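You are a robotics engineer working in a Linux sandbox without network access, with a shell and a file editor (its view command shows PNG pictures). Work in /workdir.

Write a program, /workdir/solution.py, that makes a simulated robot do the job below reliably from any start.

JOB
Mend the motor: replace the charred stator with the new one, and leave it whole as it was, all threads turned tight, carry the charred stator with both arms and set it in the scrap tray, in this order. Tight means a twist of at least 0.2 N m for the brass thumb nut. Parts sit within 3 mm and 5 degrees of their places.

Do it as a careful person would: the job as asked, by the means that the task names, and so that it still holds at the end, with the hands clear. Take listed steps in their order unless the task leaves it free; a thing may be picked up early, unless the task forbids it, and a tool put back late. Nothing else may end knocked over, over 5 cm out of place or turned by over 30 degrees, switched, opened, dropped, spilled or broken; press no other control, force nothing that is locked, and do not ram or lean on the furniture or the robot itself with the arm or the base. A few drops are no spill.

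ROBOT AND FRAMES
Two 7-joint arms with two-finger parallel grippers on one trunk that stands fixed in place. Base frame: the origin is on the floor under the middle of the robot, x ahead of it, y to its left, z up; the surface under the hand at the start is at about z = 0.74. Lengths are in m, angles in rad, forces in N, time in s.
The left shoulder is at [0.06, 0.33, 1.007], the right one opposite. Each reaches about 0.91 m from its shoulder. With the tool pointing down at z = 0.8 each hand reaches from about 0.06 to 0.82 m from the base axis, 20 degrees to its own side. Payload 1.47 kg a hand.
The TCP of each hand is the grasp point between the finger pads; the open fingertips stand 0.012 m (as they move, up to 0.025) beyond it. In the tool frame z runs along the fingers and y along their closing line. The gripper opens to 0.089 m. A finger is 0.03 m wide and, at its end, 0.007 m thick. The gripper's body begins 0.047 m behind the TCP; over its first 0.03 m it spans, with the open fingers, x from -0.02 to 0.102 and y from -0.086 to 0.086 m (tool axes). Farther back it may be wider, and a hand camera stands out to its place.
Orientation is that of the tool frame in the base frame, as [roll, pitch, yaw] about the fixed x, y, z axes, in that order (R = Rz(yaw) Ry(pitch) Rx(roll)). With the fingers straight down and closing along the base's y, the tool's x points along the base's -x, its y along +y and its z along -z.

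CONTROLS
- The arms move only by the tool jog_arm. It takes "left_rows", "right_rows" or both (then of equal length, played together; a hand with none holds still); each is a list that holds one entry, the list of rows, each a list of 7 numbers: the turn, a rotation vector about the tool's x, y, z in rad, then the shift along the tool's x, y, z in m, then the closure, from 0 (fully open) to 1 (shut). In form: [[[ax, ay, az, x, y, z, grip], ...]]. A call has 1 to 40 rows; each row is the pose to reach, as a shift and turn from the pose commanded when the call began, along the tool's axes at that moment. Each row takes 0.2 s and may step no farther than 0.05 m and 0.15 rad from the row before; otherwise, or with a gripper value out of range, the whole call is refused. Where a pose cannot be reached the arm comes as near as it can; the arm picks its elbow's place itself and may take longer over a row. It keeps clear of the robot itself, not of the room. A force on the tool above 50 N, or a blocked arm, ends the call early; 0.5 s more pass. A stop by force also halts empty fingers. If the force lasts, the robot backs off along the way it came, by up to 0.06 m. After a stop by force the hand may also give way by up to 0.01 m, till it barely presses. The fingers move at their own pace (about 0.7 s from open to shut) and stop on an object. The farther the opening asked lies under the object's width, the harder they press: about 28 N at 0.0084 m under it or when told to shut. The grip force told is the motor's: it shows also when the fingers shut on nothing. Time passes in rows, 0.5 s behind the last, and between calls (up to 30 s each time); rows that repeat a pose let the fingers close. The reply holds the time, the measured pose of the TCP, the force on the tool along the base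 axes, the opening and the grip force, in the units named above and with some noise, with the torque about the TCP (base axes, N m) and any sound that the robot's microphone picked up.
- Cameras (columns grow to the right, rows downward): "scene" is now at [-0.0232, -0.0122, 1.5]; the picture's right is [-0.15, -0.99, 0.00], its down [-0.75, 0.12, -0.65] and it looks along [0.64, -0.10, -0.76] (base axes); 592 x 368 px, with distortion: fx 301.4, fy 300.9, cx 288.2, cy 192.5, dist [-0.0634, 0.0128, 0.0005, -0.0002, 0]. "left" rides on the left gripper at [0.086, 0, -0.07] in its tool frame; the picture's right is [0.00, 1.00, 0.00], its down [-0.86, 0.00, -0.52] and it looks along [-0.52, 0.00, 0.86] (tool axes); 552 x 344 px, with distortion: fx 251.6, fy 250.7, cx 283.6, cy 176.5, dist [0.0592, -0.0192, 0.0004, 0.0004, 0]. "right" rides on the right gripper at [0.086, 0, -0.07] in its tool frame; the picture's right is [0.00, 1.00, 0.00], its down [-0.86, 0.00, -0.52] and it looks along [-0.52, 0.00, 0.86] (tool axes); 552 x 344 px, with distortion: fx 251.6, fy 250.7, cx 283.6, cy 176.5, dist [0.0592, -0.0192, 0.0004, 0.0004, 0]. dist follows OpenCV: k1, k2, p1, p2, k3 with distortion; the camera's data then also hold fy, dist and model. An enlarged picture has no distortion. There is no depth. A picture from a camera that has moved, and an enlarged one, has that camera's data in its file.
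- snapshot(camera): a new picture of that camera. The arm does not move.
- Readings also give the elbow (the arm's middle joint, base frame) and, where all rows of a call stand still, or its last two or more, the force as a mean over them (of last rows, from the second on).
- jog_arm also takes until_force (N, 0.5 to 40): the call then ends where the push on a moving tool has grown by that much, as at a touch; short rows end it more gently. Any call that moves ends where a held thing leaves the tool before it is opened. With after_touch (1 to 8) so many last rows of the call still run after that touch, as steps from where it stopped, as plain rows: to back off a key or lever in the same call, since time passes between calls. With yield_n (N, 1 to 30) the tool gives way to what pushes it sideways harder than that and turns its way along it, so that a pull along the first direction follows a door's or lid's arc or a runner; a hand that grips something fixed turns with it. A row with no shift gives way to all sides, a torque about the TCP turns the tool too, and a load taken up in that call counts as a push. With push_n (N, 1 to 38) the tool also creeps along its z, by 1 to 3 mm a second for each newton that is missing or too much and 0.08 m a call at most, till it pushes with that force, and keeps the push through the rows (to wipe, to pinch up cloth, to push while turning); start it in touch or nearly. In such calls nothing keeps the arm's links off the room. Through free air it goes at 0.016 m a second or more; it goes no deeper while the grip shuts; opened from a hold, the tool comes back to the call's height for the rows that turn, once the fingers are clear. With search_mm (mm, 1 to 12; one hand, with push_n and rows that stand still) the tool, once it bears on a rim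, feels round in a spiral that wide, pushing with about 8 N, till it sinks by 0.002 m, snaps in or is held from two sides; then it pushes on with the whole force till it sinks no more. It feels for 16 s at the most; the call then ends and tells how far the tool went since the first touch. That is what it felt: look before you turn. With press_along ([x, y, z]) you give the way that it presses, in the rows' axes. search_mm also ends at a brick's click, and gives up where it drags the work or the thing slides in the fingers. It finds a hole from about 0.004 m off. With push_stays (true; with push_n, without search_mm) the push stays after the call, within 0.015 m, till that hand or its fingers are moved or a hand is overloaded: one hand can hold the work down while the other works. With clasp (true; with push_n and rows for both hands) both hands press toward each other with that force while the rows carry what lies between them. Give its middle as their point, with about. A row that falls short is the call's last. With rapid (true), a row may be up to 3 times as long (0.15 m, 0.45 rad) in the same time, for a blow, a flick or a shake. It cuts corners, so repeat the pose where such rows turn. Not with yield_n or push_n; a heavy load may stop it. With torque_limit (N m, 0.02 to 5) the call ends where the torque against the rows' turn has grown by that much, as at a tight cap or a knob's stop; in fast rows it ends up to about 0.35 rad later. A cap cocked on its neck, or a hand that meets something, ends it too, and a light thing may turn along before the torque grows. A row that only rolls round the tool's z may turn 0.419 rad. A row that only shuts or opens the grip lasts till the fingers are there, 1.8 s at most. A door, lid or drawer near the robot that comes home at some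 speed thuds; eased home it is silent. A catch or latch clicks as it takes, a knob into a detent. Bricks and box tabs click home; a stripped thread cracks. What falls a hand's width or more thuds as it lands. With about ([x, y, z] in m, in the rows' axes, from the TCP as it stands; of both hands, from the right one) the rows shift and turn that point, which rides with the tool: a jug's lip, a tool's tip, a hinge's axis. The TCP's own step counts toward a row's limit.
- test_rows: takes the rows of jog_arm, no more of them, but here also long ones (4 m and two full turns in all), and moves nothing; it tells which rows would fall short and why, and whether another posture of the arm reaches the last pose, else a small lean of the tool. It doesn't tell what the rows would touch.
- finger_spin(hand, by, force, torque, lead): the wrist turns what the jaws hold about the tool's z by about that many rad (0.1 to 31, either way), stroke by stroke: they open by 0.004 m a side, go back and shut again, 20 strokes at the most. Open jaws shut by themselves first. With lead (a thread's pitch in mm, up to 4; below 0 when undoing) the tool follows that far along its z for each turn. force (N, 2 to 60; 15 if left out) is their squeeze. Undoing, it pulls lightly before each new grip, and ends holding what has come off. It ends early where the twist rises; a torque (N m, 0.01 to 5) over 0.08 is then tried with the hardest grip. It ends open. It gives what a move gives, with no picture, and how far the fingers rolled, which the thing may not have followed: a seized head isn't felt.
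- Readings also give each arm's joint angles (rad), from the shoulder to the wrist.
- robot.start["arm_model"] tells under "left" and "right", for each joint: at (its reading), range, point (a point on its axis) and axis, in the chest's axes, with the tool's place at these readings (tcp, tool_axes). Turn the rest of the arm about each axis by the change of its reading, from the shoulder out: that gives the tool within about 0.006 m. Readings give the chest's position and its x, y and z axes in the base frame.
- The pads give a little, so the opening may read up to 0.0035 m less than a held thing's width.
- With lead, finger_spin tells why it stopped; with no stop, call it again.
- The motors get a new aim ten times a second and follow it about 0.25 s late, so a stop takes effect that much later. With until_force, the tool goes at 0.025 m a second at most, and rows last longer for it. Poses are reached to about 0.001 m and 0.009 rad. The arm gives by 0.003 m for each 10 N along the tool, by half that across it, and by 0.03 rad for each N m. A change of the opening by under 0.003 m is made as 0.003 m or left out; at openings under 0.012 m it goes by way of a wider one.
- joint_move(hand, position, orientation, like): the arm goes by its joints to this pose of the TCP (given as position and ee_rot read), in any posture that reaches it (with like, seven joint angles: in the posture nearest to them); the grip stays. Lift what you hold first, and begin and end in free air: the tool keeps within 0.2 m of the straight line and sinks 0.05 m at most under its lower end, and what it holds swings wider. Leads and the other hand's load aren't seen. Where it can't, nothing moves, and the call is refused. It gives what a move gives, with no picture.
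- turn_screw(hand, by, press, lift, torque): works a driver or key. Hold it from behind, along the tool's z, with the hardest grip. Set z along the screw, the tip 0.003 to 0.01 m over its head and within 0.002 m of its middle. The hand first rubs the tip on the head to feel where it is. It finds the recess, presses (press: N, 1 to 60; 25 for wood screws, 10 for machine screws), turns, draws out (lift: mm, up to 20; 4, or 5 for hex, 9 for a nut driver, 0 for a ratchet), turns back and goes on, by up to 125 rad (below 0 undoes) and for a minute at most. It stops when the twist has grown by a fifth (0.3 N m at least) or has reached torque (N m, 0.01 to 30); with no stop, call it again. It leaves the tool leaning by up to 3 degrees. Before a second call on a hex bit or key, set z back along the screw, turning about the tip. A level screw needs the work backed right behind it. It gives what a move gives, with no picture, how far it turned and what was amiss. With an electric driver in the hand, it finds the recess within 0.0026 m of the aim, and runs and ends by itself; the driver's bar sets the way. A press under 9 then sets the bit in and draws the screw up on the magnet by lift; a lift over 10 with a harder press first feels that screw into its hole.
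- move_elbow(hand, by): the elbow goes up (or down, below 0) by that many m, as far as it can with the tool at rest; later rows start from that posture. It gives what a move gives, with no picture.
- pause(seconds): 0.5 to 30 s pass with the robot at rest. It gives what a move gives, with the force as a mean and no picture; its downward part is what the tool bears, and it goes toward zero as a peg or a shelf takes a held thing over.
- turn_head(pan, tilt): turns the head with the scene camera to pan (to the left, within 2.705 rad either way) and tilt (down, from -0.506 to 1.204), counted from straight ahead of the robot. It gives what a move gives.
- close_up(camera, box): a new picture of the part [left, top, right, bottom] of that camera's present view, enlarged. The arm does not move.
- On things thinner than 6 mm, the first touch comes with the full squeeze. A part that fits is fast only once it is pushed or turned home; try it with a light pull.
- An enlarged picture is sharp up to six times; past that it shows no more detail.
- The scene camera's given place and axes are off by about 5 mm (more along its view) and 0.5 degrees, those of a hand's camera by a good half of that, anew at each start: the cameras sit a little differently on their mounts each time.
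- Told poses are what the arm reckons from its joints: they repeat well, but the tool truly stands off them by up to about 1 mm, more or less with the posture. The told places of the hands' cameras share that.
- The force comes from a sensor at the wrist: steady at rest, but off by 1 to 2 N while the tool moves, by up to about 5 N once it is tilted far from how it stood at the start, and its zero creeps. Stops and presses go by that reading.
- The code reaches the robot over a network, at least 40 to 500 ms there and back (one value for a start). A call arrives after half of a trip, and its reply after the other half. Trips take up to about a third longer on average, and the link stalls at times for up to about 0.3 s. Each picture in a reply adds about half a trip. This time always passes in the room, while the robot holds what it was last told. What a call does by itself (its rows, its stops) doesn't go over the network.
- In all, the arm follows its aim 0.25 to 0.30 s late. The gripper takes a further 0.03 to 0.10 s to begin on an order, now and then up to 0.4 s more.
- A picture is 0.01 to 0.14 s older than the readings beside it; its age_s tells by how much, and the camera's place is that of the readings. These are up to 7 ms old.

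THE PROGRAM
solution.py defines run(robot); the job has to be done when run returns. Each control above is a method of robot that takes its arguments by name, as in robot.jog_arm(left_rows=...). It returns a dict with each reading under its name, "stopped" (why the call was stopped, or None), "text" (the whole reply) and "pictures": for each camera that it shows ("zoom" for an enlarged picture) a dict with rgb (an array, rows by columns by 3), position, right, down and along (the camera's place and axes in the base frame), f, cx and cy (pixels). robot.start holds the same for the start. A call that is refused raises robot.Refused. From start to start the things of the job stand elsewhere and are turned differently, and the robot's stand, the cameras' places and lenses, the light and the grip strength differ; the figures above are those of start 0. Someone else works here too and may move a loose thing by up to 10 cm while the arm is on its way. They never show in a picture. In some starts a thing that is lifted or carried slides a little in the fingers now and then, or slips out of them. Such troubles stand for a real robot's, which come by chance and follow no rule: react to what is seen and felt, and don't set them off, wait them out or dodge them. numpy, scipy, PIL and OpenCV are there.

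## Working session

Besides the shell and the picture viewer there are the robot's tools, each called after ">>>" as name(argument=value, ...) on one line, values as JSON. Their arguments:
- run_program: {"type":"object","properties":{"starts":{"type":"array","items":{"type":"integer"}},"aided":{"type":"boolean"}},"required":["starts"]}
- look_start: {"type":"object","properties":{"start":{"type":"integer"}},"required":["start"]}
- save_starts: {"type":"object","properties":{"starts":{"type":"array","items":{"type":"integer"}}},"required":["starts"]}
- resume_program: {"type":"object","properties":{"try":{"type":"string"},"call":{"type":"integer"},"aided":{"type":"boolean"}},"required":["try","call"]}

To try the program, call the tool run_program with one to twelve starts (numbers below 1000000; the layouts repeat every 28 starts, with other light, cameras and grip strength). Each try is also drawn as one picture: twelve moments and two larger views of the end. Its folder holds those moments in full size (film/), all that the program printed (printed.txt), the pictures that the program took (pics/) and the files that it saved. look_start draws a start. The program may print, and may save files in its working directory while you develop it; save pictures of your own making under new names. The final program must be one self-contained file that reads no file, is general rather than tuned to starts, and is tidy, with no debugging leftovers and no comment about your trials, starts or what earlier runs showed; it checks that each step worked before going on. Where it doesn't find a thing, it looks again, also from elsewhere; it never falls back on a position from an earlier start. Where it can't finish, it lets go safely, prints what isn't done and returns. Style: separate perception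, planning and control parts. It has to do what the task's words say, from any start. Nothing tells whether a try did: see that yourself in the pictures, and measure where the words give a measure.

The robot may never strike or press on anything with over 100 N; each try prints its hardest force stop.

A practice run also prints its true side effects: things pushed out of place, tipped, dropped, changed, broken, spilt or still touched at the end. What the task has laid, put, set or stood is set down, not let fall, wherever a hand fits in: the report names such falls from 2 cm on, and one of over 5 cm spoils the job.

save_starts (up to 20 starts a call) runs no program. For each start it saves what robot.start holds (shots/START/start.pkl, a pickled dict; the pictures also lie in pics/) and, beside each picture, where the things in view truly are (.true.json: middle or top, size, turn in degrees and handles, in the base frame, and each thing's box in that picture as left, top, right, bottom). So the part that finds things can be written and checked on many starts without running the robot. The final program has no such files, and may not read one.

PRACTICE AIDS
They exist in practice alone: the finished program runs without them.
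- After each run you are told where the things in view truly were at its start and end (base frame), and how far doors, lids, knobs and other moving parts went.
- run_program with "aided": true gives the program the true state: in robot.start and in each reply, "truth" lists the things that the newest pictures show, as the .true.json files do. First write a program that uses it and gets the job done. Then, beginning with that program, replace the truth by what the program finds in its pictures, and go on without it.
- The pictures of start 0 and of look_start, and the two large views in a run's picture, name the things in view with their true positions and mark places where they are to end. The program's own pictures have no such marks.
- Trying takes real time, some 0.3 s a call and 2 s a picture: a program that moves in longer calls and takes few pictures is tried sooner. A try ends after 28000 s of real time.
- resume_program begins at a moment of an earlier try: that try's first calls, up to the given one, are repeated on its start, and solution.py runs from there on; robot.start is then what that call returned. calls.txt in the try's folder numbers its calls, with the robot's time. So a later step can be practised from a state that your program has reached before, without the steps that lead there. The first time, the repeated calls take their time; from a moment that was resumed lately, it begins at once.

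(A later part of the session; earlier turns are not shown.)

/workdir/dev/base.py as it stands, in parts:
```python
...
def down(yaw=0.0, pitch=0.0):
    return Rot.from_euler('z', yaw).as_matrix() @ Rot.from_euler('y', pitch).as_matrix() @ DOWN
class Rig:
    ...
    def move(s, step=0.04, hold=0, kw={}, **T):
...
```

```bash
cd /workdir; head -30 runs/004_start7/printed.txt | cut -c1-600
```

```text
left t 1.8 cmd [0.4  0.35 1.05] at [0.4001, 0.3505, 1.0504] [-3.14, -0.002, 3.14] F [-0.5, -0.1, -0.4] M [0.02, -0.08, 0.01] w 0.0888 0.0 None
right t 1.8 cmd [ 0.55 -0.1   1.  ] at [0.5501, -0.1005, 1.0003] [-3.142, 0.0, 3.142] F [0.3, 0.1, 0.1] M [-0.03, 0.03, 0.0] w 0.0888 0.1 None
0 right hand would fall short: row 1 (row 1: the arm is stretched; short by 0.095 m and 0.0 rad; no clear posture reaches the last pose from here) dict_keys(['stopped', 'text', 'right hand would fall short', 'truth', 'pictures'])
-0.1 right hand would fall short: row 1 (row 1: the arm is stretched; short by 0.067 m and 0.017 rad; no clear posture reaches the last pose from here; it does with the tool turned by [0.367, -0.367, 0.035] rad about the base axes) dict_keys(['stopped', 'text', 'right hand would fall short', 'truth', 'pictures'])
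-0.2 right hand would fall short: row 1 (row 1: the arm is stretched; short by 0.039 m and 0.017 rad; no clear posture reaches the last pose from here; it does with the tool turned by [0.367, -0.367, 0.07] rad about the base axes) dict_keys(['stopped', 'text', 'right hand would fall short', 'truth', 'pictures'])
-0.3 right hand would fall short: row 1 (row 1: the arm is stretched; short by 0.005 m and 0.0 rad; no clear posture reaches the last pose from here; it does with the tool turned by [0.349, -0.367, 0.105] rad about the base axes) dict_keys(['stopped', 'text', 'right hand would fall short', 'truth', 'pictures'])
-0.4 every row is in reach dict_keys(['stopped', 'text', 'every row is in reach', 'truth', 'pictures'])
-0.6 every row is in reach dict_keys(['stopped', 'text', 'every row is in reach', 'truth', 'pictures'])
right t 4.0 cmd [ 0.705 -0.03   0.92 ] at [0.6986, -0.0331, 0.9242] [-3.138, 0.007, 3.141] F [0.1, 0.6, 0.3] M [-0.08, 0.02, 0.0] w 0.0448 0.1 None
right t 5.4 cmd [ 0.705 -0.03   0.855] at [0.6983, -0.0337, 0.8587] [-3.141, 0.002, -3.141] F [0.0, 0.0, 0.0] M [-0.01, 0.01, 0.01] w 0.0448 0.0 None
right t 7.2 cmd [ 0.705 -0.03   0.855] at [0.6982, -0.0301, 0.8587] [3.135, 0.003, -3.138] F [1.7, 4.3, -0.1] M [0.09, 0.01, 0.03] w 0.0149 21.1 None
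right t 9.0 cmd [ 0.6928 -0.0314  0.8588] at [0.6928, -0.0314, 0.8588] [3.134, 0.016, -3.138] F [2.9, 2.1, 0.2] M [0.0, -0.03, -0.02] w 0.0149 20.6 stopped in row 6 (right hand): the force on the tool changed by as much as was asked; the commanded pose now lies on the row's line, as far along as the tool got
t: 9.0
left_position: [0.4001, 0.3502, 1.0498]
left_ee_rot: [3.14, -0.002, 3.142]
left_force: [0.1, 0.1, -0.2]
left_moment: [-0.01, 0.01, 0.0]
left_gripper_width: 0.0888
left_grip_force: 0.0
left_joint angles: [0.763, -0.611, -0.618, 2.236, -0.342, 1.435, -2.859]
left_elbow: [-0.0149, 0.4443, 1.272]
right_position: [0.6928, -0.0314, 0.8588]
right_ee_rot: [3.134, 0.016, -3.138]
right_force: [2.9, 2.1, 0.2]
right_moment: [0.0, -0.03, -0.02]
right_gripper_width: 0.0149
right_grip_force: 20.6
right_joint angles: [0.761, 1.065, -0.721, 0.892, 0.635, 1.344, -2.937]
right_elbow: [0.2829, -0.1649, 1.1139]
right joints allow a turn about the tool's z of: [6.109, -0.175]
```

```bash
cd /workdir; cat > dev/e3.py <<'E'
def tr(r,key=''):
    for t in r['truth']:
        if key in t['name']: print('    T',t['name'],t.get('centre'),t.get('size'),t.get('yaw'),t.get('tilt'),t.get('foot_top_z'))
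def short(r):
    print('\n'.join(l for l in r['text'].split('\n') if not l.startswith(('left_','chest','head','right_elbow'))))
def run(robot):
    g=Rig(robot)
    r=g.move(left=([0.40,0.35,1.05],down()),right=([0.55,-0.156,0.95],down(-0.6)))
    n=np.array([0.561,-0.156])
    g.move(right=([*n,0.87],down(-0.6),0.5),hold=2)
    g.move(right=([*n,0.832],None,0.5),hold=2)
    robot.snapshot(camera='right')
    for k in range(4):
        r=robot.finger_spin(hand='right',by=-6.28*(1 if k==0 else 4),lead=-1.0,torque=0.6)
        short(r); print(r.keys())
        tr(robot.snapshot(camera='right'),'nut')
E
cat dev/base.py dev/e3.py > solution.py
```

```text
(no output)
```

>>> run_program(starts=[0], aided=true)

```text
start 0: the program ran to its end; ended at 203 s after 12 calls; force stops 0; side effects: mr nut is still touched; picture: runs/005_start0/film.png
truly, at the start (base frame, m): new stator middle [0.578, -0.356, 0.814], turned -82.0 degrees; maroon top cover middle [0.605, -0.08, 0.811], turned -90.0 degrees; brass thumb nut middle [0.693, -0.08, 0.811], turned -90.0 degrees; brass thumb nut middle [0.561, -0.004, 0.811], turned -90.0 degrees; brass thumb nut middle [0.561, -0.156, 0.811], turned -90.0 degrees; charred stator middle [0.605, -0.08, 0.805], turned -90.0 degrees; scrap top [0.59, 0.205, 0.744], turned -94.0 degrees; scrap tray middle [0.59, 0.205, 0.757], turned -94.0 degrees; maroon motor housing middle [0.605, -0.08, 0.775], turned -90.0 degrees; round stator block middle [0.578, -0.356, 0.755], turned -82.0 degrees
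truly, at the end (base frame, m): new stator middle [0.578, -0.356, 0.814], turned -82.0 degrees; maroon top cover middle [0.605, -0.08, 0.811], turned -90.0 degrees; brass thumb nut middle [0.692, -0.08, 0.811], turned -90.0 degrees; brass thumb nut middle [0.561, -0.005, 0.811], turned -90.0 degrees; brass thumb nut middle [0.562, -0.156, 0.822], turned 150.0 degrees; charred stator middle [0.605, -0.08, 0.805], turned -90.0 degrees; scrap top [0.59, 0.205, 0.744], turned -94.0 degrees; maroon motor housing middle [0.605, -0.08, 0.775], turned -90.0 degrees; round stator block middle [0.578, -0.356, 0.755], turned -82.0 degrees; motor leaflet middle [0.829, -0.18, 0.873], turned -90.0 degrees; scrap tray middle [0.59, 0.205, 0.757], turned -94.0 degrees; round stator block middle [0.669, -0.533, 0.755], turned -105.0 degrees
oint angles', 'right_elbow', 'chest position', 'chest axes', 'head pan, tilt', 'fingers rolled', 'strokes', 'truth', 'pictures'])
    T brass thumb nut [0.692, -0.08, 0.811] [0.025, 0.024, 0.028] -90.0 0 [0.797, 0.825]
    T brass thumb nut [0.561, -0.004, 0.811] [0.025, 0.024, 0.028] -90.0 0 [0.797, 0.825]
    T brass thumb nut [0.561, -0.156, 0.815] [0.025, 0.024, 0.028] 120.0 0 [0.801, 0.829]
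t: 184.5
right_position: [0.5615, -0.1556, 0.8432]
right_ee_rot: [-3.14, 0.009, -2.684]
right_force: [-0.1, 0.1, -1.0]
right_moment: [-0.01, -0.01, 0.0]
right_gripper_width: 0.0248
right_grip_force: 27.6
right_joint angles: [-0.244, 0.419, 0.63, 1.962, -0.326, 0.852, -3.04]
fingers rolled: -16.232
strokes: 6
stopped: it has come off its thread and is still held
dict_keys(['stopped', 'text', 't', 'left_position', 'left_ee_rot', 'left_force', 'left_moment', 'left_gripper_width', 'left_grip_force', 'left_joint angles', 'left_elbow', 'right_position', 'right_ee_rot', 'right_force', 'right_moment', 'right_gripper_width', 'right_grip_force', 'right_joint angles', 'right_elbow', 'chest position', 'chest axes', 'head pan, tilt', 'fingers rolled', 'strokes', 'truth', 'pictures'])
    T brass thumb nut [0.692, -0.08, 0.811] [0.025, 0.024, 0.028] -90.0 0 [0.797, 0.825]
    T brass thumb nut [0.561, -0.005, 0.811] [0.025, 0.024, 0.028] -90.0 0 [0.797, 0.825]
    T brass thumb nut [0.561, -0.156, 0.822] [0.025, 0.024, 0.028] -31.0 1 [0.808, 0.836]
t: 202.0
right_position: [0.562, -0.1563, 0.8481]
right_ee_rot: [3.138, 0.005, -2.684]
right_force: [0.2, 0.3, -1.2]
right_moment: [-0.04, 0.06, -0.01]
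right_gripper_width: 0.0248
right_grip_force: 27.7
right_joint angles: [-0.26, 0.419, 0.648, 1.951, -0.321, 0.869, -3.046]
fingers rolled: -3.142
strokes: 2
stopped: it has come off its thread and is still held
dict_keys(['stopped', 'text', 't', 'left_position', 'left_ee_rot', 'left_force', 'left_moment', 'left_gripper_width', 'left_grip_force', 'left_joint angles', 'left_elbow', 'right_position', 'right_ee_rot', 'right_force', 'right_moment', 'right_gripper_width', 'right_grip_force', 'right_joint angles', 'right_elbow', 'chest position', 'chest axes', 'head pan, tilt', 'fingers rolled', 'strokes', 'truth', 'pictures'])
    T brass thumb nut [0.692, -0.08, 0.811] [0.025, 0.024, 0.028] -90.0 0 [0.797, 0.825]
    T brass thumb nut [0.561, -0.005, 0.811] [0.025, 0.024, 0.028] -90.0 0 [0.797, 0.825]
    T brass thumb nut [0.562, -0.156, 0.822] [0.025, 0.024, 0.028] 150.0 0 [0.808, 0.836]
```

```bash
cd /workdir; cat $(ls -d runs/* | tail -1)/printed.txt | cut -c1-500
```

```text
left t 2.9 cmd [0.4  0.35 1.05] at [0.4015, 0.3492, 1.0508] [-3.141, 0.0, 3.142] F [-0.2, -0.2, 0.2] M [0.03, -0.03, 0.01] w 0.0887 0.0 None
right t 2.9 cmd [ 0.55  -0.156  0.95 ] at [0.55, -0.156, 0.9498] [-3.14, 0.0, 2.541] F [0.0, 0.1, 0.0] M [-0.02, 0.01, -0.01] w 0.0887 0.1 None
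right t 4.8 cmd [ 0.561 -0.156  0.87 ] at [0.5608, -0.1563, 0.87] [3.141, 0.002, 2.541] F [0.3, 0.2, 0.0] M [-0.02, 0.05, 0.01] w 0.0445 0.0 None
right t 6.3 cmd [ 0.561 -0.156  0.832] at [0.5605, -0.1564, 0.8317] [3.141, 0.002, 2.541] F [0.0, -0.2, -0.3] M [0.02, 0.0, 0.02] w 0.0445 0.0 None
t: 39.9
right_position: [0.5614, -0.1559, 0.8327]
right_ee_rot: [3.141, 0.0, 2.541]
right_force: [0.2, -0.2, 0.0]
right_mean force: [0.12, -0.12, -0.01]
right_moment: [0.03, 0.02, 0.0]
right_gripper_width: 0.0376
right_grip_force: 0.0
right_joint angles: [0.682, 0.393, -0.374, 1.967, 0.192, 0.815, -2.34]
fingers rolled: -6.283
strokes: 3
dict_keys(['stopped', 'text', 't', 'left_position', 'left_ee_rot', 'left_force', 'left_mean force', 'left_moment', 'left_gripper_width', 'left_grip_force', 'left_joint angles', 'left_elbow', 'right_position', 'right_ee_rot', 'right_force', 'right_mean force', 'right_moment', 'right_gripper_width', 'right_grip_force', 'right_joint angles', 'right_elbow', 'chest position', 'chest axes', 'head pan, tilt', 'fingers rolled', 'strokes', 'truth', 'pictures'])
    T brass thumb nut [0.692, -0.08, 0.811] [0.025, 0.024, 0.028] -90.0 0 [0.797, 0.825]
    T brass thumb nut [0.561, -0.004, 0.811] [0.025, 0.024, 0.028] -90.0 0 [0.797, 0.825]
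    T brass thumb nut [0.561, -0.156, 0.812] [0.025, 0.024, 0.028] -91.0 0 [0.798, 0.826]
t: 112.7
right_position: [0.5614, -0.1558, 0.8359]
right_ee_rot: [-3.136, 0.004, 3.07]
right_force: [0.0, 0.4, 0.0]
right_mean force: [0.05, 0.39, -0.04]
right_moment: [-0.06, 0.01, 0.0]
right_gripper_width: 0.0376
right_grip_force: 0.1
right_joint angles: [0.005, 0.384, 0.358, 1.967, -0.19, 0.82, -2.602]
fingers rolled: -16.232
strokes: 6
dict_keys(['stopped', 'text', 't', 'left_position', 'left_ee_rot', 'left_force', 'left_mean force', 'left_moment', 'left_gripper_width', 'left_grip_force', 'left_joint angles', 'left_elbow', 'right_position', 'right_ee_rot', 'right_force', 'right_mean force', 'right_moment', 'right_gripper_width', 'right_grip_force', 'right_joint angles', 'right_elbow', 'chest position', 'chest axes', 'head pan, tilt', 'fingers rolled', 'strokes', 'truth', 'pictures'])
    T brass thumb nut [0.692, -0.08, 0.811] [0.025, 0.024, 0.028] -90.0 0 [0.797, 0.825]
    T brass thumb nut [0.561, -0.004, 0.811] [0.025, 0.024, 0.028] -90.0 0 [0.797, 0.825]
    T brass thumb nut [0.561, -0.156, 0.815] [0.025, 0.024, 0.028] 120.0 0 [0.801, 0.829]
t: 184.5
right_position: [0.5615, -0.1556, 0.8432]
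right_ee_rot: [-3.14, 0.009, -2.684]
right_force: [-0.1, 0.1, -1.0]
right_moment: [-0.01, -0.01, 0.0]
right_gripper_width: 0.0248
right_grip_force: 27.6
right_joint angles: [-0.244, 0.419, 0.63, 1.962, -0.326, 0.852, -3.04]
fingers rolled: -16.232
strokes: 6
stopped: it has come off its thread and is still held
dict_keys(['stopped', 'text', 't', 'left_position', 'left_ee_rot', 'left_force', 'left_moment', 'left_gripper_width', 'left_grip_force', 'left_joint angles', 'left_elbow', 'right_position', 'right_ee_rot', 'right_force', 'right_moment', 'right_gripper_width', 'right_grip_force', 'right_joint angles', 'right_elbow', 'chest position', 'chest axes', 'head pan, tilt', 'fingers rolled', 'strokes', 'truth', 'pictures'])
    T brass thumb nut [0.692, -0.08, 0.811] [0.025, 0.024, 0.028] -90.0 0 [0.797, 0.825]
    T brass thumb nut [0.561, -0.005, 0.811] [0.025, 0.024, 0.028] -90.0 0 [0.797, 0.825]
    T brass thumb nut [0.561, -0.156, 0.822] [0.025, 0.024, 0.028] -31.0 1 [0.808, 0.836]
t: 202.0
right_position: [0.562, -0.1563, 0.8481]
right_ee_rot: [3.138, 0.005, -2.684]
right_force: [0.2, 0.3, -1.2]
right_moment: [-0.04, 0.06, -0.01]
right_gripper_width: 0.0248
right_grip_force: 27.7
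right_joint angles: [-0.26, 0.419, 0.648, 1.951, -0.321, 0.869, -3.046]
fingers rolled: -3.142
strokes: 2
stopped: it has come off its thread and is still held
dict_keys(['stopped', 'text', 't', 'left_position', 'left_ee_rot', 'left_force', 'left_moment', 'left_gripper_width', 'left_grip_force', 'left_joint angles', 'left_elbow', 'right_position', 'right_ee_rot', 'right_force', 'right_moment', 'right_gripper_width', 'right_grip_force', 'right_joint angles', 'right_elbow', 'chest position', 'chest axes', 'head pan, tilt', 'fingers rolled', 'strokes', 'truth', 'pictures'])
    T brass thumb nut [0.692, -0.08, 0.811] [0.025, 0.024, 0.028] -90.0 0 [0.797, 0.825]
    T brass thumb nut [0.561, -0.005, 0.811] [0.025, 0.024, 0.028] -90.0 0 [0.797, 0.825]
    T brass thumb nut [0.562, -0.156, 0.822] [0.025, 0.024, 0.028] 150.0 0 [0.808, 0.836]
```

```bash
cd /workdir; cat > dev/base.py <<'E'
import numpy as np, cv2
from scipy.spatial.transform import Rotation as Rot
DOWN = np.diag([-1.0, 1.0, -1.0])
def down(yaw=0.0, pitch=0.0):
    return Rot.from_euler('z', yaw).as_matrix() @ Rot.from_euler('y', pitch).as_matrix() @ DOWN
def W(w): return float(np.clip(1-w/0.089,0,1))
def tr(r,key=''):
    for t in r['truth']:
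        if key in t['name']: print('    T',t['name'],t.get('centre'),t.get('size'),t.get('yaw'),t.get('tilt'),t.get('foot_top_z'))
def short(r,h='right'):
    o='left_' if h=='right' else 'right_'
    print(' | '.join(l for l in r['text'].split('\n') if not l.startswith((o,'chest','head',h+'_elbow'))))
class Rig:
    def __init__(s, robot):
        s.r = robot; s.last = robot.start
        if 'left_position' not in s.last: s.last=robot.pause(seconds=0.5)
        s.g = {}
        for h in ('left', 'right'):
            s.g[h] = 1.0 if s.last[h+'_grip_force']>3 else W(s.last[h+'_gripper_width'])
    def p(s,h): return np.array(s.last[h+'_position'], float)
    def R(s,h): return Rot.from_euler('xyz', s.last[h+'_ee_rot']).as_matrix()
    def rows(s, h, p, R, g, n):
        dv = Rot.from_matrix(s.R(h).T @ R).as_rotvec(); dp = s.R(h).T @ (p - s.p(h))
        return [list(map(float, np.r_[dv*k/n, dp*k/n, g])) for k in range(1, n+1)]
    def jog(s,kw={},**rows):
        s.last=s.r.jog_arm(**{h+'_rows':[[list(map(float,x)) for x in r]] for h,r in rows.items()},**kw)
        for h,r in rows.items(): s.g[h]=r[-1][6]
        s.show(list(rows)); return s.last
    def move(s, step=0.04, hold=1, kw={}, **T):
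        n = 1; Q={}
        for h, t in T.items():
            p = np.array(t[0], float) if t[0] is not None else s.p(h)
            R = t[1] if len(t) > 1 and t[1] is not None else s.R(h)
            g = t[2] if len(t) > 2 else s.g[h]
            Q[h]=(p,R,g)
            n = max(n, int(np.ceil(np.linalg.norm(p-s.p(h))/step)), int(np.ceil(Rot.from_matrix(s.R(h).T@R).magnitude()/0.13)))
        a = {}
        for h,(p,R,g) in Q.items():
            r=s.rows(h,p,R,g,n); a[h] = r+[r[-1]]*hold
        return s.jog(kw,**a)
    def grip(s,h,g,n=1): return s.jog(**{h:[[0,0,0,0,0,0,g]]*n})
    def dz(s,h,d,f=None,step=0.01):
        return s.move(step=step,hold=0 if f else 1,kw=dict(until_force=f) if f else {},**{h:(s.p(h)+[0,0,d],)})
    def roll(s,h,a,dz=0,g=None,step=0.41,**kw):
        n=int(np.ceil(abs(a)/step)); g=s.g[h] if g is None else g
        return s.jog(kw,**{h:[[0,0,a*k/n,0,0,dz*k/n,g] for k in range(1,n+1)]})
    def pause(s,t=0.5):
        s.last=s.r.pause(seconds=t); print('  mean',s.last.get('left_mean force'),s.last.get('right_mean force'),s.last['left_moment'],s.last['right_moment']); return s.last
    def show(s,hs):
        for h in hs:
            print(h[0], 't',s.last['t'],'at', s.last[h+'_position'], s.last[h+'_ee_rot'],'F',s.last[h+'_force'],'M',s.last[h+'_moment'],'w',s.last[h+'_gripper_width'],s.last[h+'_grip_force'],'J7',s.last[h+'_joint angles'][6], (s.last['stopped'] or '')[:110], s.last.get('sound',''))
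E
cat > dev/e4.py <<'E'
def run(robot):
    g=Rig(robot); h='right'
    g.move(left=([0.40,0.35,1.05],down()),right=([0.46,-0.23,0.90],down()))
    g.move(right=([0.46,-0.23,0.78],down()))
    for w in (0.089,0.06,0.045,0.025,0.0):
        g.grip(h,W(w)); g.dz(h,-0.035,3,0.004); g.move(right=([0.46,-0.23,0.775],down()))
    g.move(right=([0.46,-0.23,0.90],down(),W(0.04)))
    for i,n in enumerate([(0.561,-0.156),(0.561,-0.004),(0.6925,-0.08)]):
        g.move(right=([*n,0.90],down()))
        j=g.last['right_joint angles'][6]
        g.roll(h,2.8-j)
        g.move(right=([*n,0.85],None))
        R=g.R(h); yaw=np.arctan2(-R[1,0],-R[0,0])
        g.move(right=([*n,0.832],down(yaw)))
        g.move(right=([*n,0.832],down(yaw)))
        for k in range(9):
            g.grip(h,1)
            g.roll(h,-5.5,-5.5/6283)
            if k>=6:
                r=g.dz(h,0.004,4,0.001)
                if not r['stopped']: break
                g.dz(h,-0.001)
            g.grip(h,W(0.034))
            g.roll(h,5.5)
            if i==0: tr(robot.snapshot(camera='right'),'nut') if k in(0,5) else 0
        g.dz(h,0.06)
        g.move(right=(None,down()))
        robot.snapshot(camera='right')
        q=(0.46,-0.25+0.07*i)
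        g.move(right=([*q,0.90],down()))
        g.move(right=([*q,0.785],down()))
        g.dz(h,-0.02,2,0.002)
        g.grip(h,W(0.04))
        g.dz(h,0.12,step=0.03)
        tr(robot.snapshot(camera='right'),'nut')
E
cat dev/base.py dev/e4.py > solution.py
```

```text
(no output)
```

>>> run_program(starts=[0], aided=true)

```text
start 0: the program ran to its end; ended at 308 s after 143 calls; force stops 1, the hardest at 50 N; side effects: none; picture: runs/006_start0/film.png
truly, at the start (base frame, m): new stator middle [0.578, -0.356, 0.814], turned -82.0 degrees; maroon top cover middle [0.605, -0.08, 0.811], turned -90.0 degrees; brass thumb nut middle [0.693, -0.08, 0.811], turned -90.0 degrees; brass thumb nut middle [0.561, -0.004, 0.811], turned -90.0 degrees; brass thumb nut middle [0.561, -0.156, 0.811], turned -90.0 degrees; charred stator middle [0.605, -0.08, 0.805], turned -90.0 degrees; scrap top [0.59, 0.205, 0.744], turned -94.0 degrees; scrap tray middle [0.59, 0.205, 0.757], turned -94.0 degrees; maroon motor housing middle [0.605, -0.08, 0.775], turned -90.0 degrees; round stator block middle [0.578, -0.356, 0.755], turned -82.0 degrees
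truly, at the end (base frame, m): new stator middle [0.578, -0.356, 0.814], turned -82.0 degrees; maroon top cover middle [0.605, -0.08, 0.811], turned -90.0 degrees; brass thumb nut middle [0.46, -0.11, 0.754], turned -63.0 degrees; brass thumb nut middle [0.461, -0.18, 0.754], turned -86.0 degrees; brass thumb nut middle [0.46, -0.25, 0.754], turned -60.0 degrees; charred stator middle [0.605, -0.08, 0.805], turned -90.0 degrees; scrap top [0.59, 0.205, 0.744], turned -94.0 degrees; maroon motor housing middle [0.605, -0.08, 0.775], turned -90.0 degrees; round stator block middle [0.578, -0.356, 0.755], turned -82.0 degrees; scrap tray middle [0.59, 0.205, 0.757], turned -94.0 degrees; motor leaflet middle [0.829, -0.18, 0.873], turned -90.0 degrees
 0.002, -2.812] F [2.1, -0.9, -0.4] M [0.06, -0.08, 0.0] w 0.0245 28.3 J7 -2.653  
r t 271.8 at [0.6919, -0.0795, 0.8373] [-3.141, 0.002, -2.821] F [0.3, -0.2, -0.4] M [0.03, 0.04, 0.0] w 0.0344 0.0 J7 -2.641  
r t 275.7 at [0.6921, -0.0794, 0.8363] [-3.138, -0.005, -2.033] F [0.3, 0.2, -0.7] M [-0.02, 0.04, 0.0] w 0.0344 0.0 J7 2.784  
r t 277.0 at [0.6928, -0.0794, 0.8369] [-3.138, -0.003, -2.033] F [1.9, 0.5, 0.1] M [0.01, 0.08, -0.01] w 0.0248 27.7 J7 2.782  
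r t 280.8 at [0.6929, -0.0798, 0.838] [-3.141, 0.004, -2.812] F [2.4, -0.6, -0.7] M [-0.05, -0.04, -0.03] w 0.0248 28.1 J7 -2.651  
r t 282.0 at [0.6924, -0.0794, 0.838] [-3.14, 0.0, -2.813] F [0.2, -0.4, -0.2] M [0.07, 0.02, 0.0] w 0.0337 0.1 J7 -2.649  
r t 285.7 at [0.6933, -0.0799, 0.8385] [-3.138, -0.005, -2.039] F [0.8, 0.2, -0.5] M [-0.02, 0.12, 0.0] w 0.0337 0.0 J7 2.782  
r t 286.9 at [0.6924, -0.0796, 0.8377] [-3.14, -0.005, -2.033] F [1.5, -0.2, -0.6] M [0.01, 0.0, -0.01] w 0.0245 27.9 J7 2.78  
r t 290.6 at [0.6923, -0.0799, 0.8385] [3.14, -0.002, -2.812] F [0.1, -0.1, -0.1] M [-0.03, -0.03, 0.01] w 0.0245 28.0 J7 -2.655  
r t 292.5 at [0.6924, -0.0797, 0.8427] [3.14, -0.002, -2.815] F [-0.1, -0.3, -1.0] M [0.05, -0.01, -0.01] w 0.0245 28.0 J7 -2.653  
r t 295.1 at [0.692, -0.0796, 0.9034] [3.14, -0.002, -2.815] F [0.5, 0.0, -1.2] M [0.0, 0.09, -0.01] w 0.0245 28.2 J7 -2.691  
r t 296.7 at [0.6928, -0.0799, 0.9027] [-3.141, 0.004, -3.14] F [0.5, -0.3, -1.0] M [0.06, 0.09, -0.01] w 0.0245 28.1 J7 -2.365  
r t 299.6 at [0.4586, -0.1085, 0.9004] [-3.138, -0.002, -3.142] F [0.4, 0.0, -1.4] M [0.02, 0.07, 0.0] w 0.0245 27.9 J7 -1.841  
r t 301.3 at [0.4608, -0.1101, 0.7854] [-3.138, -0.002, -3.142] F [0.2, -0.3, -1.3] M [0.05, 0.03, 0.0] w 0.0245 28.0 J7 -1.798  
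r t 303.8 at [0.46, -0.1102, 0.7757] [3.137, 0.0, 3.142] F [0.2, 0.0, 0.0] M [0.02, 0.04, 0.0] w 0.0245 27.6 J7 -1.794 stopped in row 7 (right hand): the force on the tool changed by as much as was asked; the commanded pose now l 
r t 305.1 at [0.46, -0.1102, 0.7757] [3.138, 0.0, 3.142] F [0.2, -0.2, -0.4] M [0.04, 0.04, -0.01] w 0.0396 0.1 J7 -1.794  
r t 307.0 at [0.4606, -0.1099, 0.8957] [3.137, 0.0, 3.142] F [0.1, 0.1, -0.3] M [-0.01, 0.03, 0.0] w 0.0396 0.1 J7 -1.848  
    T brass thumb nut [0.46, -0.11, 0.754] [0.025, 0.024, 0.028] -63.0 0 [0.74, 0.768]
    T brass thumb nut [0.461, -0.18, 0.754] [0.025, 0.024, 0.028] -86.0 0 [0.74, 0.768]
    T brass thumb nut [0.46, -0.25, 0.754] [0.025, 0.024, 0.028] -60.0 0 [0.74, 0.768]
```

```bash
cd /workdir; cat $(ls -d runs/* | tail -1)/printed.txt | cut -c1-170 | head -90
```

```text
l t 2.4 at [0.4, 0.3496, 1.0497] [-3.14, 0.0, 3.142] F [-0.2, -0.5, 0.0] M [0.07, -0.03, 0.0] w 0.0887 0.0 J7 -3.06  
r t 2.4 at [0.4594, -0.2299, 0.9] [3.142, 0.0, 3.142] F [0.2, 0.1, 0.0] M [-0.01, 0.03, 0.01] w 0.0887 0.1 J7 -2.564  
r t 4.2 at [0.4607, -0.2302, 0.7806] [3.142, 0.0, 3.142] F [0.4, -0.2, -0.2] M [0.02, 0.06, 0.0] w 0.0887 0.1 J7 -2.447  
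r t 5.3 at [0.4606, -0.2303, 0.7805] [3.142, 0.0, 3.142] F [0.2, 0.0, -0.4] M [-0.01, 0.03, 0.0] w 0.0887 0.0 J7 -2.445  
r t 8.0 at [0.4602, -0.2301, 0.7523] [3.142, 0.0, 3.142] F [0.2, -0.3, 0.9] M [-0.03, 0.07, 0.02] w 0.0887 0.9 J7 -2.367 stopped in row 9 (right hand): the force on the t
r t 9.3 at [0.4606, -0.23, 0.7746] [3.142, 0.002, 3.142] F [0.3, 0.0, -0.2] M [0.0, 0.04, 0.0] w 0.0887 0.0 J7 -2.426  
r t 10.8 at [0.4608, -0.23, 0.7746] [3.142, 0.0, 3.142] F [0.2, 0.0, -0.1] M [-0.01, 0.03, 0.0] w 0.0599 0.0 J7 -2.426  
r t 12.9 at [0.4607, -0.2293, 0.761] [3.142, 0.0, 3.142] F [0.1, -0.1, 1.0] M [0.0, 0.04, 0.0] w 0.0599 0.0 J7 -2.381 stopped in row 5 (right hand): the force on the tool
r t 14.1 at [0.4591, -0.2309, 0.7748] [3.142, 0.002, 3.142] F [-0.3, -0.1, -0.6] M [0.01, -0.04, 0.01] w 0.0599 0.1 J7 -2.421  
r t 15.4 at [0.4592, -0.2307, 0.7748] [3.142, 0.0, 3.142] F [-0.1, -0.1, -0.5] M [0.0, -0.02, 0.01] w 0.0448 0.1 J7 -2.421  
r t 17.2 at [0.4599, -0.2306, 0.7635] [3.142, 0.0, 3.142] F [-0.1, -0.5, 1.4] M [0.05, 0.05, 0.01] w 0.0448 0.2 J7 -2.382 stopped in row 5 (right hand): the force on the 
r t 18.5 at [0.4595, -0.2298, 0.7751] [3.142, 0.002, 3.142] F [-0.1, 0.0, -0.6] M [-0.01, -0.02, 0.01] w 0.0448 0.1 J7 -2.41  
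r t 19.8 at [0.4597, -0.2297, 0.7751] [3.142, 0.0, 3.142] F [-0.1, 0.2, -0.6] M [-0.03, -0.01, 0.0] w 0.0248 0.0 J7 -2.41  
r t 21.5 at [0.4594, -0.2302, 0.7652] [3.142, 0.0, 3.142] F [0.2, -0.5, 0.7] M [0.03, 0.04, 0.0] w 0.0248 0.0 J7 -2.379 stopped in row 4 (right hand): the force on the to
r t 22.8 at [0.4604, -0.2302, 0.7747] [3.142, 0.0, 3.142] F [0.3, 0.1, -0.5] M [-0.02, 0.05, 0.01] w 0.0248 0.1 J7 -2.403  
r t 24.2 at [0.4605, -0.2302, 0.7747] [3.142, 0.0, 3.142] F [0.2, 0.0, -0.4] M [-0.01, 0.04, 0.02] w 0.0 22.8 J7 -2.403  
r t 25.9 at [0.46, -0.2305, 0.7646] [3.142, 0.0, 3.142] F [0.2, -0.2, -0.4] M [0.01, 0.03, 0.0] w 0.0 23.0 J7 -2.374 stopped in row 5 (right hand): the force on the tool 
r t 27.2 at [0.4602, -0.2297, 0.7748] [3.142, 0.002, 3.142] F [-0.3, 0.0, -0.2] M [-0.01, -0.04, 0.01] w 0.0 22.7 J7 -2.398  
r t 29.1 at [0.4602, -0.2301, 0.9005] [3.142, 0.002, 3.142] F [-0.1, -0.2, -0.4] M [0.02, -0.01, 0.0] w 0.04 0.1 J7 -2.559  
r t 31.0 at [0.5615, -0.1558, 0.8986] [3.14, -0.005, 3.142] F [0.4, -0.1, 0.0] M [0.01, 0.06, 0.01] w 0.04 0.0 J7 -2.445  
r t 34.5 at [0.5613, -0.1567, 0.899] [3.137, 0.002, -2.107] F [0.1, -0.2, 0.1] M [0.02, -0.01, 0.01] w 0.04 0.1 J7 2.66  
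r t 36.0 at [0.5608, -0.1552, 0.8502] [3.137, 0.0, -2.103] F [0.0, -0.4, -0.4] M [0.05, 0.0, 0.01] w 0.04 0.0 J7 2.717  
r t 37.3 at [0.5604, -0.1567, 0.8315] [3.137, 0.0, -2.103] F [0.0, -0.1, -0.3] M [0.02, 0.0, 0.01] w 0.04 0.1 J7 2.723  
r t 38.6 at [0.5615, -0.1556, 0.8329] [-3.135, -0.003, -2.103] F [0.0, 0.0, 0.0] M [0.01, 0.0, 0.0] w 0.04 0.1 J7 2.737  
r t 40.1 at [0.5614, -0.1558, 0.8317] [-3.136, -0.003, -2.103] F [-0.5, 0.0, -0.2] M [0.0, 0.01, 0.0] w 0.0245 28.3 J7 2.737  
r t 43.8 at [0.5616, -0.1558, 0.833] [-3.14, 0.004, -2.888] F [-0.6, 0.8, -0.3] M [-0.02, 0.0, -0.02] w 0.0239 27.5 J7 -2.353  
r t 45.1 at [0.5617, -0.1558, 0.8331] [-3.14, 0.004, -2.887] F [-0.1, -0.1, -0.3] M [0.01, -0.01, 0.0] w 0.034 0.2 J7 -2.354  
r t 48.8 at [0.5616, -0.1551, 0.8333] [-3.138, -0.005, -2.11] F [0.1, -0.1, -0.2] M [0.01, 0.02, 0.01] w 0.034 0.1 J7 2.747  
    T brass thumb nut [0.693, -0.08, 0.811] [0.025, 0.024, 0.028] -90.0 0 [0.797, 0.825]
    T brass thumb nut [0.561, -0.004, 0.811] [0.025, 0.024, 0.028] -90.0 0 [0.797, 0.825]
    T brass thumb nut [0.561, -0.156, 0.812] [0.025, 0.024, 0.028] -133.0 0 [0.798, 0.826]
r t 50.6 at [0.5615, -0.1556, 0.8332] [-3.138, -0.005, -2.105] F [0.4, -0.3, -0.1] M [0.01, 0.03, -0.01] w 0.0248 28.2 J7 2.742  
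r t 54.3 at [0.5616, -0.1557, 0.8341] [-3.138, 0.002, -2.885] F [-0.3, 0.6, -0.2] M [-0.04, 0.03, 0.03] w 0.0248 27.8 J7 -2.354  
r t 55.6 at [0.5617, -0.1557, 0.8341] [-3.138, 0.002, -2.887] F [0.2, 0.1, -0.2] M [-0.02, 0.03, 0.0] w 0.0337 0.0 J7 -2.353  
r t 59.3 at [0.5615, -0.1552, 0.8343] [3.141, 0.0, -2.105] F [0.5, -0.4, -0.5] M [0.06, 0.05, -0.01] w 0.0337 0.0 J7 2.751  
r t 60.8 at [0.5617, -0.1555, 0.8339] [-3.14, 0.0, -2.101] F [-0.2, 0.1, -0.3] M [0.01, 0.04, 0.01] w 0.0248 27.7 J7 2.749  
r t 64.4 at [0.5619, -0.1559, 0.8347] [-3.14, 0.005, -2.887] F [-0.6, -1.0, -0.2] M [0.07, 0.02, -0.02] w 0.0248 28.2 J7 -2.353  
r t 65.7 at [0.5619, -0.1559, 0.8348] [-3.14, 0.005, -2.885] F [0.0, -0.3, -0.1] M [0.04, -0.02, 0.0] w 0.0337 0.0 J7 -2.354  
r t 69.5 at [0.5617, -0.156, 0.8355] [-3.14, 0.0, -2.109] F [0.0, -0.1, 0.2] M [-0.01, 0.0, 0.0] w 0.0337 0.1 J7 2.744  
r t 70.8 at [0.5614, -0.1558, 0.8353] [-3.14, 0.0, -2.103] F [0.1, 0.0, 0.3] M [-0.03, -0.01, 0.01] w 0.0245 27.7 J7 2.74  
r t 74.5 at [0.5615, -0.1557, 0.8361] [-3.14, 0.002, -2.885] F [-1.2, -0.7, 0.2] M [0.06, -0.05, -0.01] w 0.0239 28.1 J7 -2.354  
r t 75.8 at [0.5615, -0.1558, 0.8361] [-3.14, 0.002, -2.885] F [0.1, 0.1, 0.1] M [-0.02, 0.0, 0.01] w 0.034 0.1 J7 -2.354  
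r t 79.7 at [0.5612, -0.1553, 0.8364] [-3.14, -0.001, -2.105] F [-0.3, 0.3, -0.2] M [-0.04, -0.04, 0.0] w 0.034 0.1 J7 2.744  
r t 81.2 at [0.5612, -0.1558, 0.8361] [-3.14, -0.001, -2.103] F [0.2, -0.1, 0.0] M [-0.02, -0.04, 0.0] w 0.0245 28.2 J7 2.742  
r t 84.8 at [0.5613, -0.1558, 0.837] [-3.14, 0.004, -2.887] F [-0.5, 0.6, -0.5] M [0.03, 0.01, 0.01] w 0.0239 28.0 J7 -2.351  
r t 86.2 at [0.5613, -0.1558, 0.837] [-3.14, 0.004, -2.889] F [0.1, -0.1, -0.4] M [0.01, 0.0, 0.01] w 0.034 0.1 J7 -2.349  
r t 89.9 at [0.5617, -0.1554, 0.8374] [-3.137, 0.0, -2.107] F [-0.4, 0.0, 0.0] M [0.01, -0.05, 0.02] w 0.034 0.1 J7 2.754  
r t 91.2 at [0.5616, -0.1556, 0.8365] [-3.136, 0.0, -2.101] F [-0.2, 0.4, 0.8] M [-0.02, 0.02, 0.0] w 0.0248 28.3 J7 2.751  
r t 94.8 at [0.5617, -0.1558, 0.8375] [-3.14, 0.003, -2.887] F [-0.9, 0.3, -0.3] M [0.05, -0.02, 0.01] w 0.0248 27.8 J7 -2.353  
r t 96.2 at [0.5617, -0.1558, 0.8375] [-3.14, 0.003, -2.889] F [-0.1, -0.1, -0.3] M [0.01, 0.0, 0.0] w 0.0337 0.0 J7 -2.351  
r t 99.8 at [0.5619, -0.1561, 0.8375] [3.141, -0.004, -2.11] F [0.0, 0.2, 0.0] M [-0.03, 0.0, 0.0] w 0.0337 0.1 J7 2.754  
    T brass thumb nut [0.692, -0.08, 0.811] [0.025, 0.024, 0.028] -90.0 0 [0.797, 0.825]
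    T brass thumb nut [0.561, -0.004, 0.811] [0.025, 0.024, 0.028] -90.0 0 [0.797, 0.825]
    T brass thumb nut [0.561, -0.156, 0.816] [0.025, 0.024, 0.028] 1.0 0 [0.802, 0.83]
r t 101.6 at [0.5616, -0.1557, 0.8376] [-3.142, -0.003, -2.105] F [0.1, 0.1, -0.2] M [0.02, 0.03, 0.02] w 0.0248 28.3 J7 2.749  
r t 105.3 at [0.5619, -0.1553, 0.8385] [-3.133, 0.004, -2.883] F [-0.5, -0.4, 0.0] M [-0.01, -0.01, 0.0] w 0.0248 27.8 J7 -2.353  
r t 107.3 at [0.5617, -0.1553, 0.8427] [-3.133, 0.004, -2.885] F [-0.2, 0.0, -0.8] M [0.0, -0.04, 0.01] w 0.0248 28.0 J7 -2.353  
r t 109.8 at [0.5611, -0.1559, 0.9024] [-3.133, 0.004, -2.885] F [-0.3, 0.2, -0.7] M [-0.03, -0.03, 0.01] w 0.0248 28.2 J7 -2.386  
r t 111.3 at [0.5621, -0.1555, 0.9031] [3.141, -0.002, -3.141] F [0.2, 0.1, -1.0] M [-0.02, 0.03, 0.01] w 0.0248 27.7 J7 -2.15  
r t 113.8 at [0.4592, -0.2491, 0.8994] [3.141, -0.002, -3.14] F [0.1, 0.3, -0.8] M [-0.03, 0.02, 0.01] w 0.0248 27.3 J7 -2.154  
r t 115.5 at [0.46, -0.2502, 0.7851] [3.138, 0.002, 3.135] F [-0.1, 0.2, -0.5] M [-0.04, -0.03, 0.0] w 0.0248 28.1 J7 -2.075  
r t 117.9 at [0.4606, -0.2506, 0.7754] [3.137, 0.002, 3.135] F [-0.5, -0.1, 0.0] M [0.0, -0.02, 0.0] w 0.0248 28.1 J7 -2.07 stopped in row 8 (right hand): the force on th
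r t 119.2 at [0.4606, -0.2506, 0.7754] [3.137, 0.002, 3.135] F [-0.1, -0.1, -0.2] M [0.01, 0.0, 0.01] w 0.0396 0.0 J7 -2.07  
r t 121.1 at [0.4601, -0.2497, 0.8955] [3.137, 0.002, 3.135] F [-0.1, -0.1, -0.6] M [0.01, -0.02, 0.01] w 0.0396 0.0 J7 -2.149  
    T brass thumb nut [0.692, -0.08, 0.811] [0.025, 0.024, 0.028] -90.0 0 [0.797, 0.825]
    T brass thumb nut [0.561, -0.004, 0.811] [0.025, 0.024, 0.028] -90.0 0 [0.797, 0.825]
    T brass thumb nut [0.46, -0.25, 0.754] [0.025, 0.024, 0.028] -60.0 0 [0.74, 0.768]
r t 124.3 at [0.561, -0.0044, 0.8995] [-3.14, -0.002, 3.14] F [0.1, 0.2, -0.3] M [-0.05, 0.0, 0.0] w 0.0396 0.1 J7 -2.007  
r t 127.6 at [0.5615, -0.0045, 0.8991] [3.138, 0.002, -1.668] F [-0.2, -0.2, -0.2] M [0.01, -0.03, 0.0] w 0.0396 0.1 J7 2.611  
r t 129.1 at [0.5607, -0.004, 0.8497] [3.138, 0.001, -1.663] F [0.1, 0.1, 0.1] M [-0.02, 0.01, 0.0] w 0.0396 0.0 J7 2.641  
r t 130.4 at [0.5599, -0.0038, 0.8319] [-3.14, -0.002, -1.662] F [0.3, 0.3, 0.2] M [-0.05, 0.04, 0.02] w 0.0396 0.1 J7 2.658  
r t 131.7 at [0.5618, -0.0039, 0.8325] [-3.138, 0.0, -1.662] F [0.0, -0.1, -0.3] M [0.02, 0.0, 0.02] w 0.0396 0.1 J7 2.656  
r t 133.2 at [0.5615, -0.0038, 0.8325] [-3.138, -0.002, -1.662] F [-0.7, 0.1, -0.2] M [0.01, 0.03, 0.01] w 0.0245 27.8 J7 2.656  
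r t 137.0 at [0.5617, -0.0039, 0.8332] [3.14, 0.003, -2.447] F [-0.9, 0.0, -0.1] M [0.0, -0.02, 0.0] w 0.0239 27.4 J7 -2.628  
r t 138.3 at [0.5617, -0.0039, 0.8333] [-3.142, 0.003, -2.449] F [0.1, -0.3, -0.3] M [0.03, 0.03, 0.01] w 0.034 0.0 J7 -2.627  
r t 142.1 at [0.5622, -0.0044, 0.8332] [3.14, -0.002, -1.669] F [0.6, 0.3, -0.1] M [-0.05, 0.09, 0.0] w 0.034 0.0 J7 2.658  
r t 143.8 at [0.5614, -0.004, 0.8335] [3.139, 0.0, -1.663] F [-1.4, 0.2, -0.2] M [0.0, 0.11, 0.0] w 0.0245 28.0 J7 2.655  
r t 147.5 at [0.5617, -0.0041, 0.8343] [3.141, 0.004, -2.447] F [-0.7, 0.4, -0.5] M [-0.02, 0.01, 0.03] w 0.0245 28.1 J7 -2.628  
r t 148.8 at [0.5617, -0.0042, 0.8343] [3.141, 0.004, -2.447] F [0.3, -0.1, -0.6] M [0.01, 0.04, 0.01] w 0.034 0.0 J7 -2.628  
r t 152.6 at [0.5622, -0.0041, 0.8343] [3.142, -0.002, -1.667] F [-0.2, 0.0, -0.2] M [-0.01, -0.04, 0.01] w 0.034 0.0 J7 2.669  
r t 153.9 at [0.5615, -0.0042, 0.8344] [3.14, -0.002, -1.665] F [0.0, 0.0, -0.3] M [-0.03, 0.0, -0.01] w 0.0248 27.9 J7 2.667  
r t 157.6 at [0.5614, -0.0044, 0.8353] [3.14, 0.002, -2.445] F [0.2, 0.7, -0.6] M [0.0, 0.03, 0.02] w 0.0248 28.0 J7 -2.628  
r t 158.8 at [0.5614, -0.0044, 0.8353] [3.14, 0.002, -2.447] F [0.1, 0.0, -0.6] M [0.0, 0.03, 0.02] w 0.0337 0.0 J7 -2.628  
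r t 162.7 at [0.562, -0.0046, 0.8356] [3.14, 0.0, -1.665] F [-0.2, 0.2, -0.6] M [-0.01, -0.01, 0.0] w 0.0337 0.0 J7 2.669  
r t 164.2 at [0.5615, -0.0041, 0.8355] [3.14, 0.0, -1.661] F [-0.3, 0.0, -0.7] M [0.0, -0.01, 0.01] w 0.0248 27.7 J7 2.667  
r t 167.9 at [0.5614, -0.0042, 0.8362] [3.142, 0.002, -2.446] F [0.1, 0.6, -0.6] M [-0.07, 0.03, -0.01] w 0.0248 27.7 J7 -2.628  
r t 169.2 at [0.5614, -0.0043, 0.8362] [3.142, 0.002, -2.446] F [0.2, 0.4, -0.7] M [-0.06, 0.03, 0.0] w 0.0337 0.1 J7 -2.628  
r t 172.9 at [0.5618, -0.0039, 0.8367] [-3.14, -0.003, -1.672] F [0.1, 0.2, -0.9] M [-0.04, 0.0, -0.01] w 0.0337 0.0 J7 2.677  
r t 174.2 at [0.5614, -0.0037, 0.8364] [-3.14, -0.003, -1.667] F [-0.2, 0.2, -0.5] M [-0.03, 0.04, 0.0] w 0.0239 27.6 J7 2.674  
r t 177.9 at [0.5618, -0.0041, 0.8373] [-3.141, 0.002, -2.45] F [-0.7, 0.6, -0.6] M [0.03, -0.04, 0.03] w 0.0239 28.2 J7 -2.625  
```

```bash
cd /workdir; P=runs/006_start0; grep -n stopped $P/printed.txt | cut -c1-60,150-300; sed -n '104,128p' $P/printed.txt | cut -c1-250
```

```text
5:r t 8.0 at [0.4602, -0.2301, 0.7523] [3.142, 0.0, 3.142] Fnd): the force on the tool changed by as much as was asked; the commanded pose now l 
8:r t 12.9 at [0.4607, -0.2293, 0.761] [3.142, 0.0, 3.142] F: the force on the tool changed by as much as was asked; the commanded pose now l 
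11:r t 17.2 at [0.4599, -0.2306, 0.7635] [3.142, 0.0, 3.142]hand): the force on the tool changed by as much as was asked; the commanded pose now l 
14:r t 21.5 at [0.4594, -0.2302, 0.7652] [3.142, 0.0, 3.142]nd): the force on the tool changed by as much as was asked; the commanded pose now l 
17:r t 25.9 at [0.46, -0.2305, 0.7646] [3.142, 0.0, 3.142] F: the force on the tool passed its limit at 50 N (the readings are from after the 
62:r t 117.9 at [0.4606, -0.2506, 0.7754] [3.137, 0.002, 3.1t hand): the force on the tool changed by as much as was asked; the commanded pose now l 
104:r t 211.5 at [0.4614, -0.18, 0.7757] [-3.14, 0.005, 3.13ht hand): the force on the tool changed by as much as was asked; the commanded pose now l 
146:r t 303.8 at [0.46, -0.1102, 0.7757] [3.137, 0.0, 3.142]nd): the force on the tool changed by as much as was asked; the commanded pose now l 
r t 211.5 at [0.4614, -0.18, 0.7757] [-3.14, 0.005, 3.138] F [0.1, 0.1, -0.3] M [-0.01, -0.01, 0.0] w 0.0248 28.1 J7 -1.906 stopped in row 7 (right hand): the force on the tool changed by as much as was asked; the commanded pose now l 
r t 212.8 at [0.4614, -0.18, 0.7757] [-3.14, 0.005, 3.138] F [-0.1, 0.2, -0.5] M [-0.02, -0.01, 0.0] w 0.0396 0.2 J7 -1.906  
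r t 214.6 at [0.4607, -0.1801, 0.8954] [3.141, 0.007, 3.138] F [0.1, 0.3, -0.6] M [-0.05, 0.01, 0.0] w 0.0396 0.1 J7 -1.963  
    T brass thumb nut [0.693, -0.08, 0.811] [0.025, 0.024, 0.028] -90.0 0 [0.797, 0.825]
    T brass thumb nut [0.461, -0.18, 0.754] [0.025, 0.024, 0.028] -86.0 0 [0.74, 0.768]
    T brass thumb nut [0.46, -0.25, 0.754] [0.025, 0.024, 0.028] -60.0 0 [0.74, 0.768]
r t 217.7 at [0.6925, -0.0791, 0.8996] [-3.14, -0.005, -3.136] F [0.0, 0.2, -0.8] M [-0.01, 0.01, 0.0] w 0.0396 0.0 J7 -2.379  
r t 221.3 at [0.6929, -0.0791, 0.8999] [3.141, 0.0, -2.035] F [0.3, 0.0, -0.3] M [0.02, 0.03, -0.02] w 0.0396 0.1 J7 2.731  
r t 222.8 at [0.6915, -0.0804, 0.85] [3.14, 0.0, -2.031] F [-0.2, 0.2, -0.6] M [-0.02, -0.03, 0.01] w 0.0396 0.1 J7 2.775  
r t 224.0 at [0.6932, -0.0801, 0.8312] [3.14, 0.0, -2.031] F [-0.1, -0.2, -0.6] M [0.04, -0.03, 0.0] w 0.0396 0.0 J7 2.779  
r t 225.3 at [0.692, -0.0799, 0.8324] [3.14, 0.0, -2.031] F [-0.1, -0.2, -0.9] M [0.04, -0.03, 0.0] w 0.0396 0.1 J7 2.782  
r t 226.6 at [0.6927, -0.0802, 0.8326] [3.141, 0.002, -2.033] F [1.5, -0.3, -0.9] M [0.03, -0.1, 0.01] w 0.0245 27.6 J7 2.782  
r t 230.3 at [0.6928, -0.0799, 0.8334] [-3.142, 0.002, -2.817] F [-0.1, 0.1, -0.9] M [0.04, 0.03, 0.02] w 0.0245 28.5 J7 -2.646  
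r t 231.6 at [0.6928, -0.08, 0.8335] [-3.142, 0.001, -2.818] F [0.0, -0.2, -0.9] M [0.03, 0.01, 0.01] w 0.0337 0.0 J7 -2.644  
r t 235.4 at [0.692, -0.0804, 0.8325] [-3.14, -0.005, -2.035] F [0.0, -0.3, -0.8] M [0.04, -0.02, 0.01] w 0.0337 0.1 J7 2.787  
r t 236.7 at [0.6926, -0.0803, 0.8334] [-3.14, -0.004, -2.032] F [2.3, -0.5, -0.7] M [0.04, 0.02, 0.0] w 0.0248 28.5 J7 2.782  
r t 240.3 at [0.6925, -0.0804, 0.8342] [-3.141, 0.002, -2.814] F [0.0, 0.2, -0.8] M [-0.04, 0.05, 0.04] w 0.0248 27.5 J7 -2.646  
r t 241.6 at [0.6925, -0.0804, 0.8343] [3.141, 0.002, -2.815] F [0.2, 0.0, -0.8] M [0.01, 0.03, 0.01] w 0.0337 0.1 J7 -2.646  
r t 245.3 at [0.6924, -0.0795, 0.8341] [3.14, -0.002, -2.04] F [0.0, 0.0, -0.6] M [0.0, -0.02, 0.01] w 0.0337 0.0 J7 2.787  
r t 246.5 at [0.6929, -0.0798, 0.8342] [-3.141, 0.0, -2.038] F [0.7, -0.2, 0.4] M [0.04, 0.03, 0.0] w 0.0245 28.2 J7 2.786  
r t 250.3 at [0.693, -0.0799, 0.8349] [3.141, 0.002, -2.813] F [2.7, 0.1, -0.5] M [-0.02, 0.0, -0.01] w 0.0245 27.2 J7 -2.651  
r t 251.6 at [0.6922, -0.0799, 0.8352] [3.141, 0.002, -2.812] F [-0.1, 0.1, -0.7] M [-0.02, -0.02, -0.01] w 0.0344 0.1 J7 -2.648  
r t 255.3 at [0.6916, -0.0792, 0.835] [-3.142, -0.003, -2.035] F [-0.1, 0.5, -0.5] M [-0.05, 0.0, 0.0] w 0.0344 0.0 J7 2.786  
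r t 256.7 at [0.6925, -0.0799, 0.8354] [-3.14, -0.002, -2.032] F [2.2, 0.2, -0.6] M [-0.06, -0.01, -0.01] w 0.0236 28.3 J7 2.782  
r t 260.4 at [0.6925, -0.08, 0.8361] [3.141, -0.001, -2.817] F [0.1, -0.1, -0.5] M [0.01, 0.04, 0.01] w 0.0236 27.7 J7 -2.649  
```

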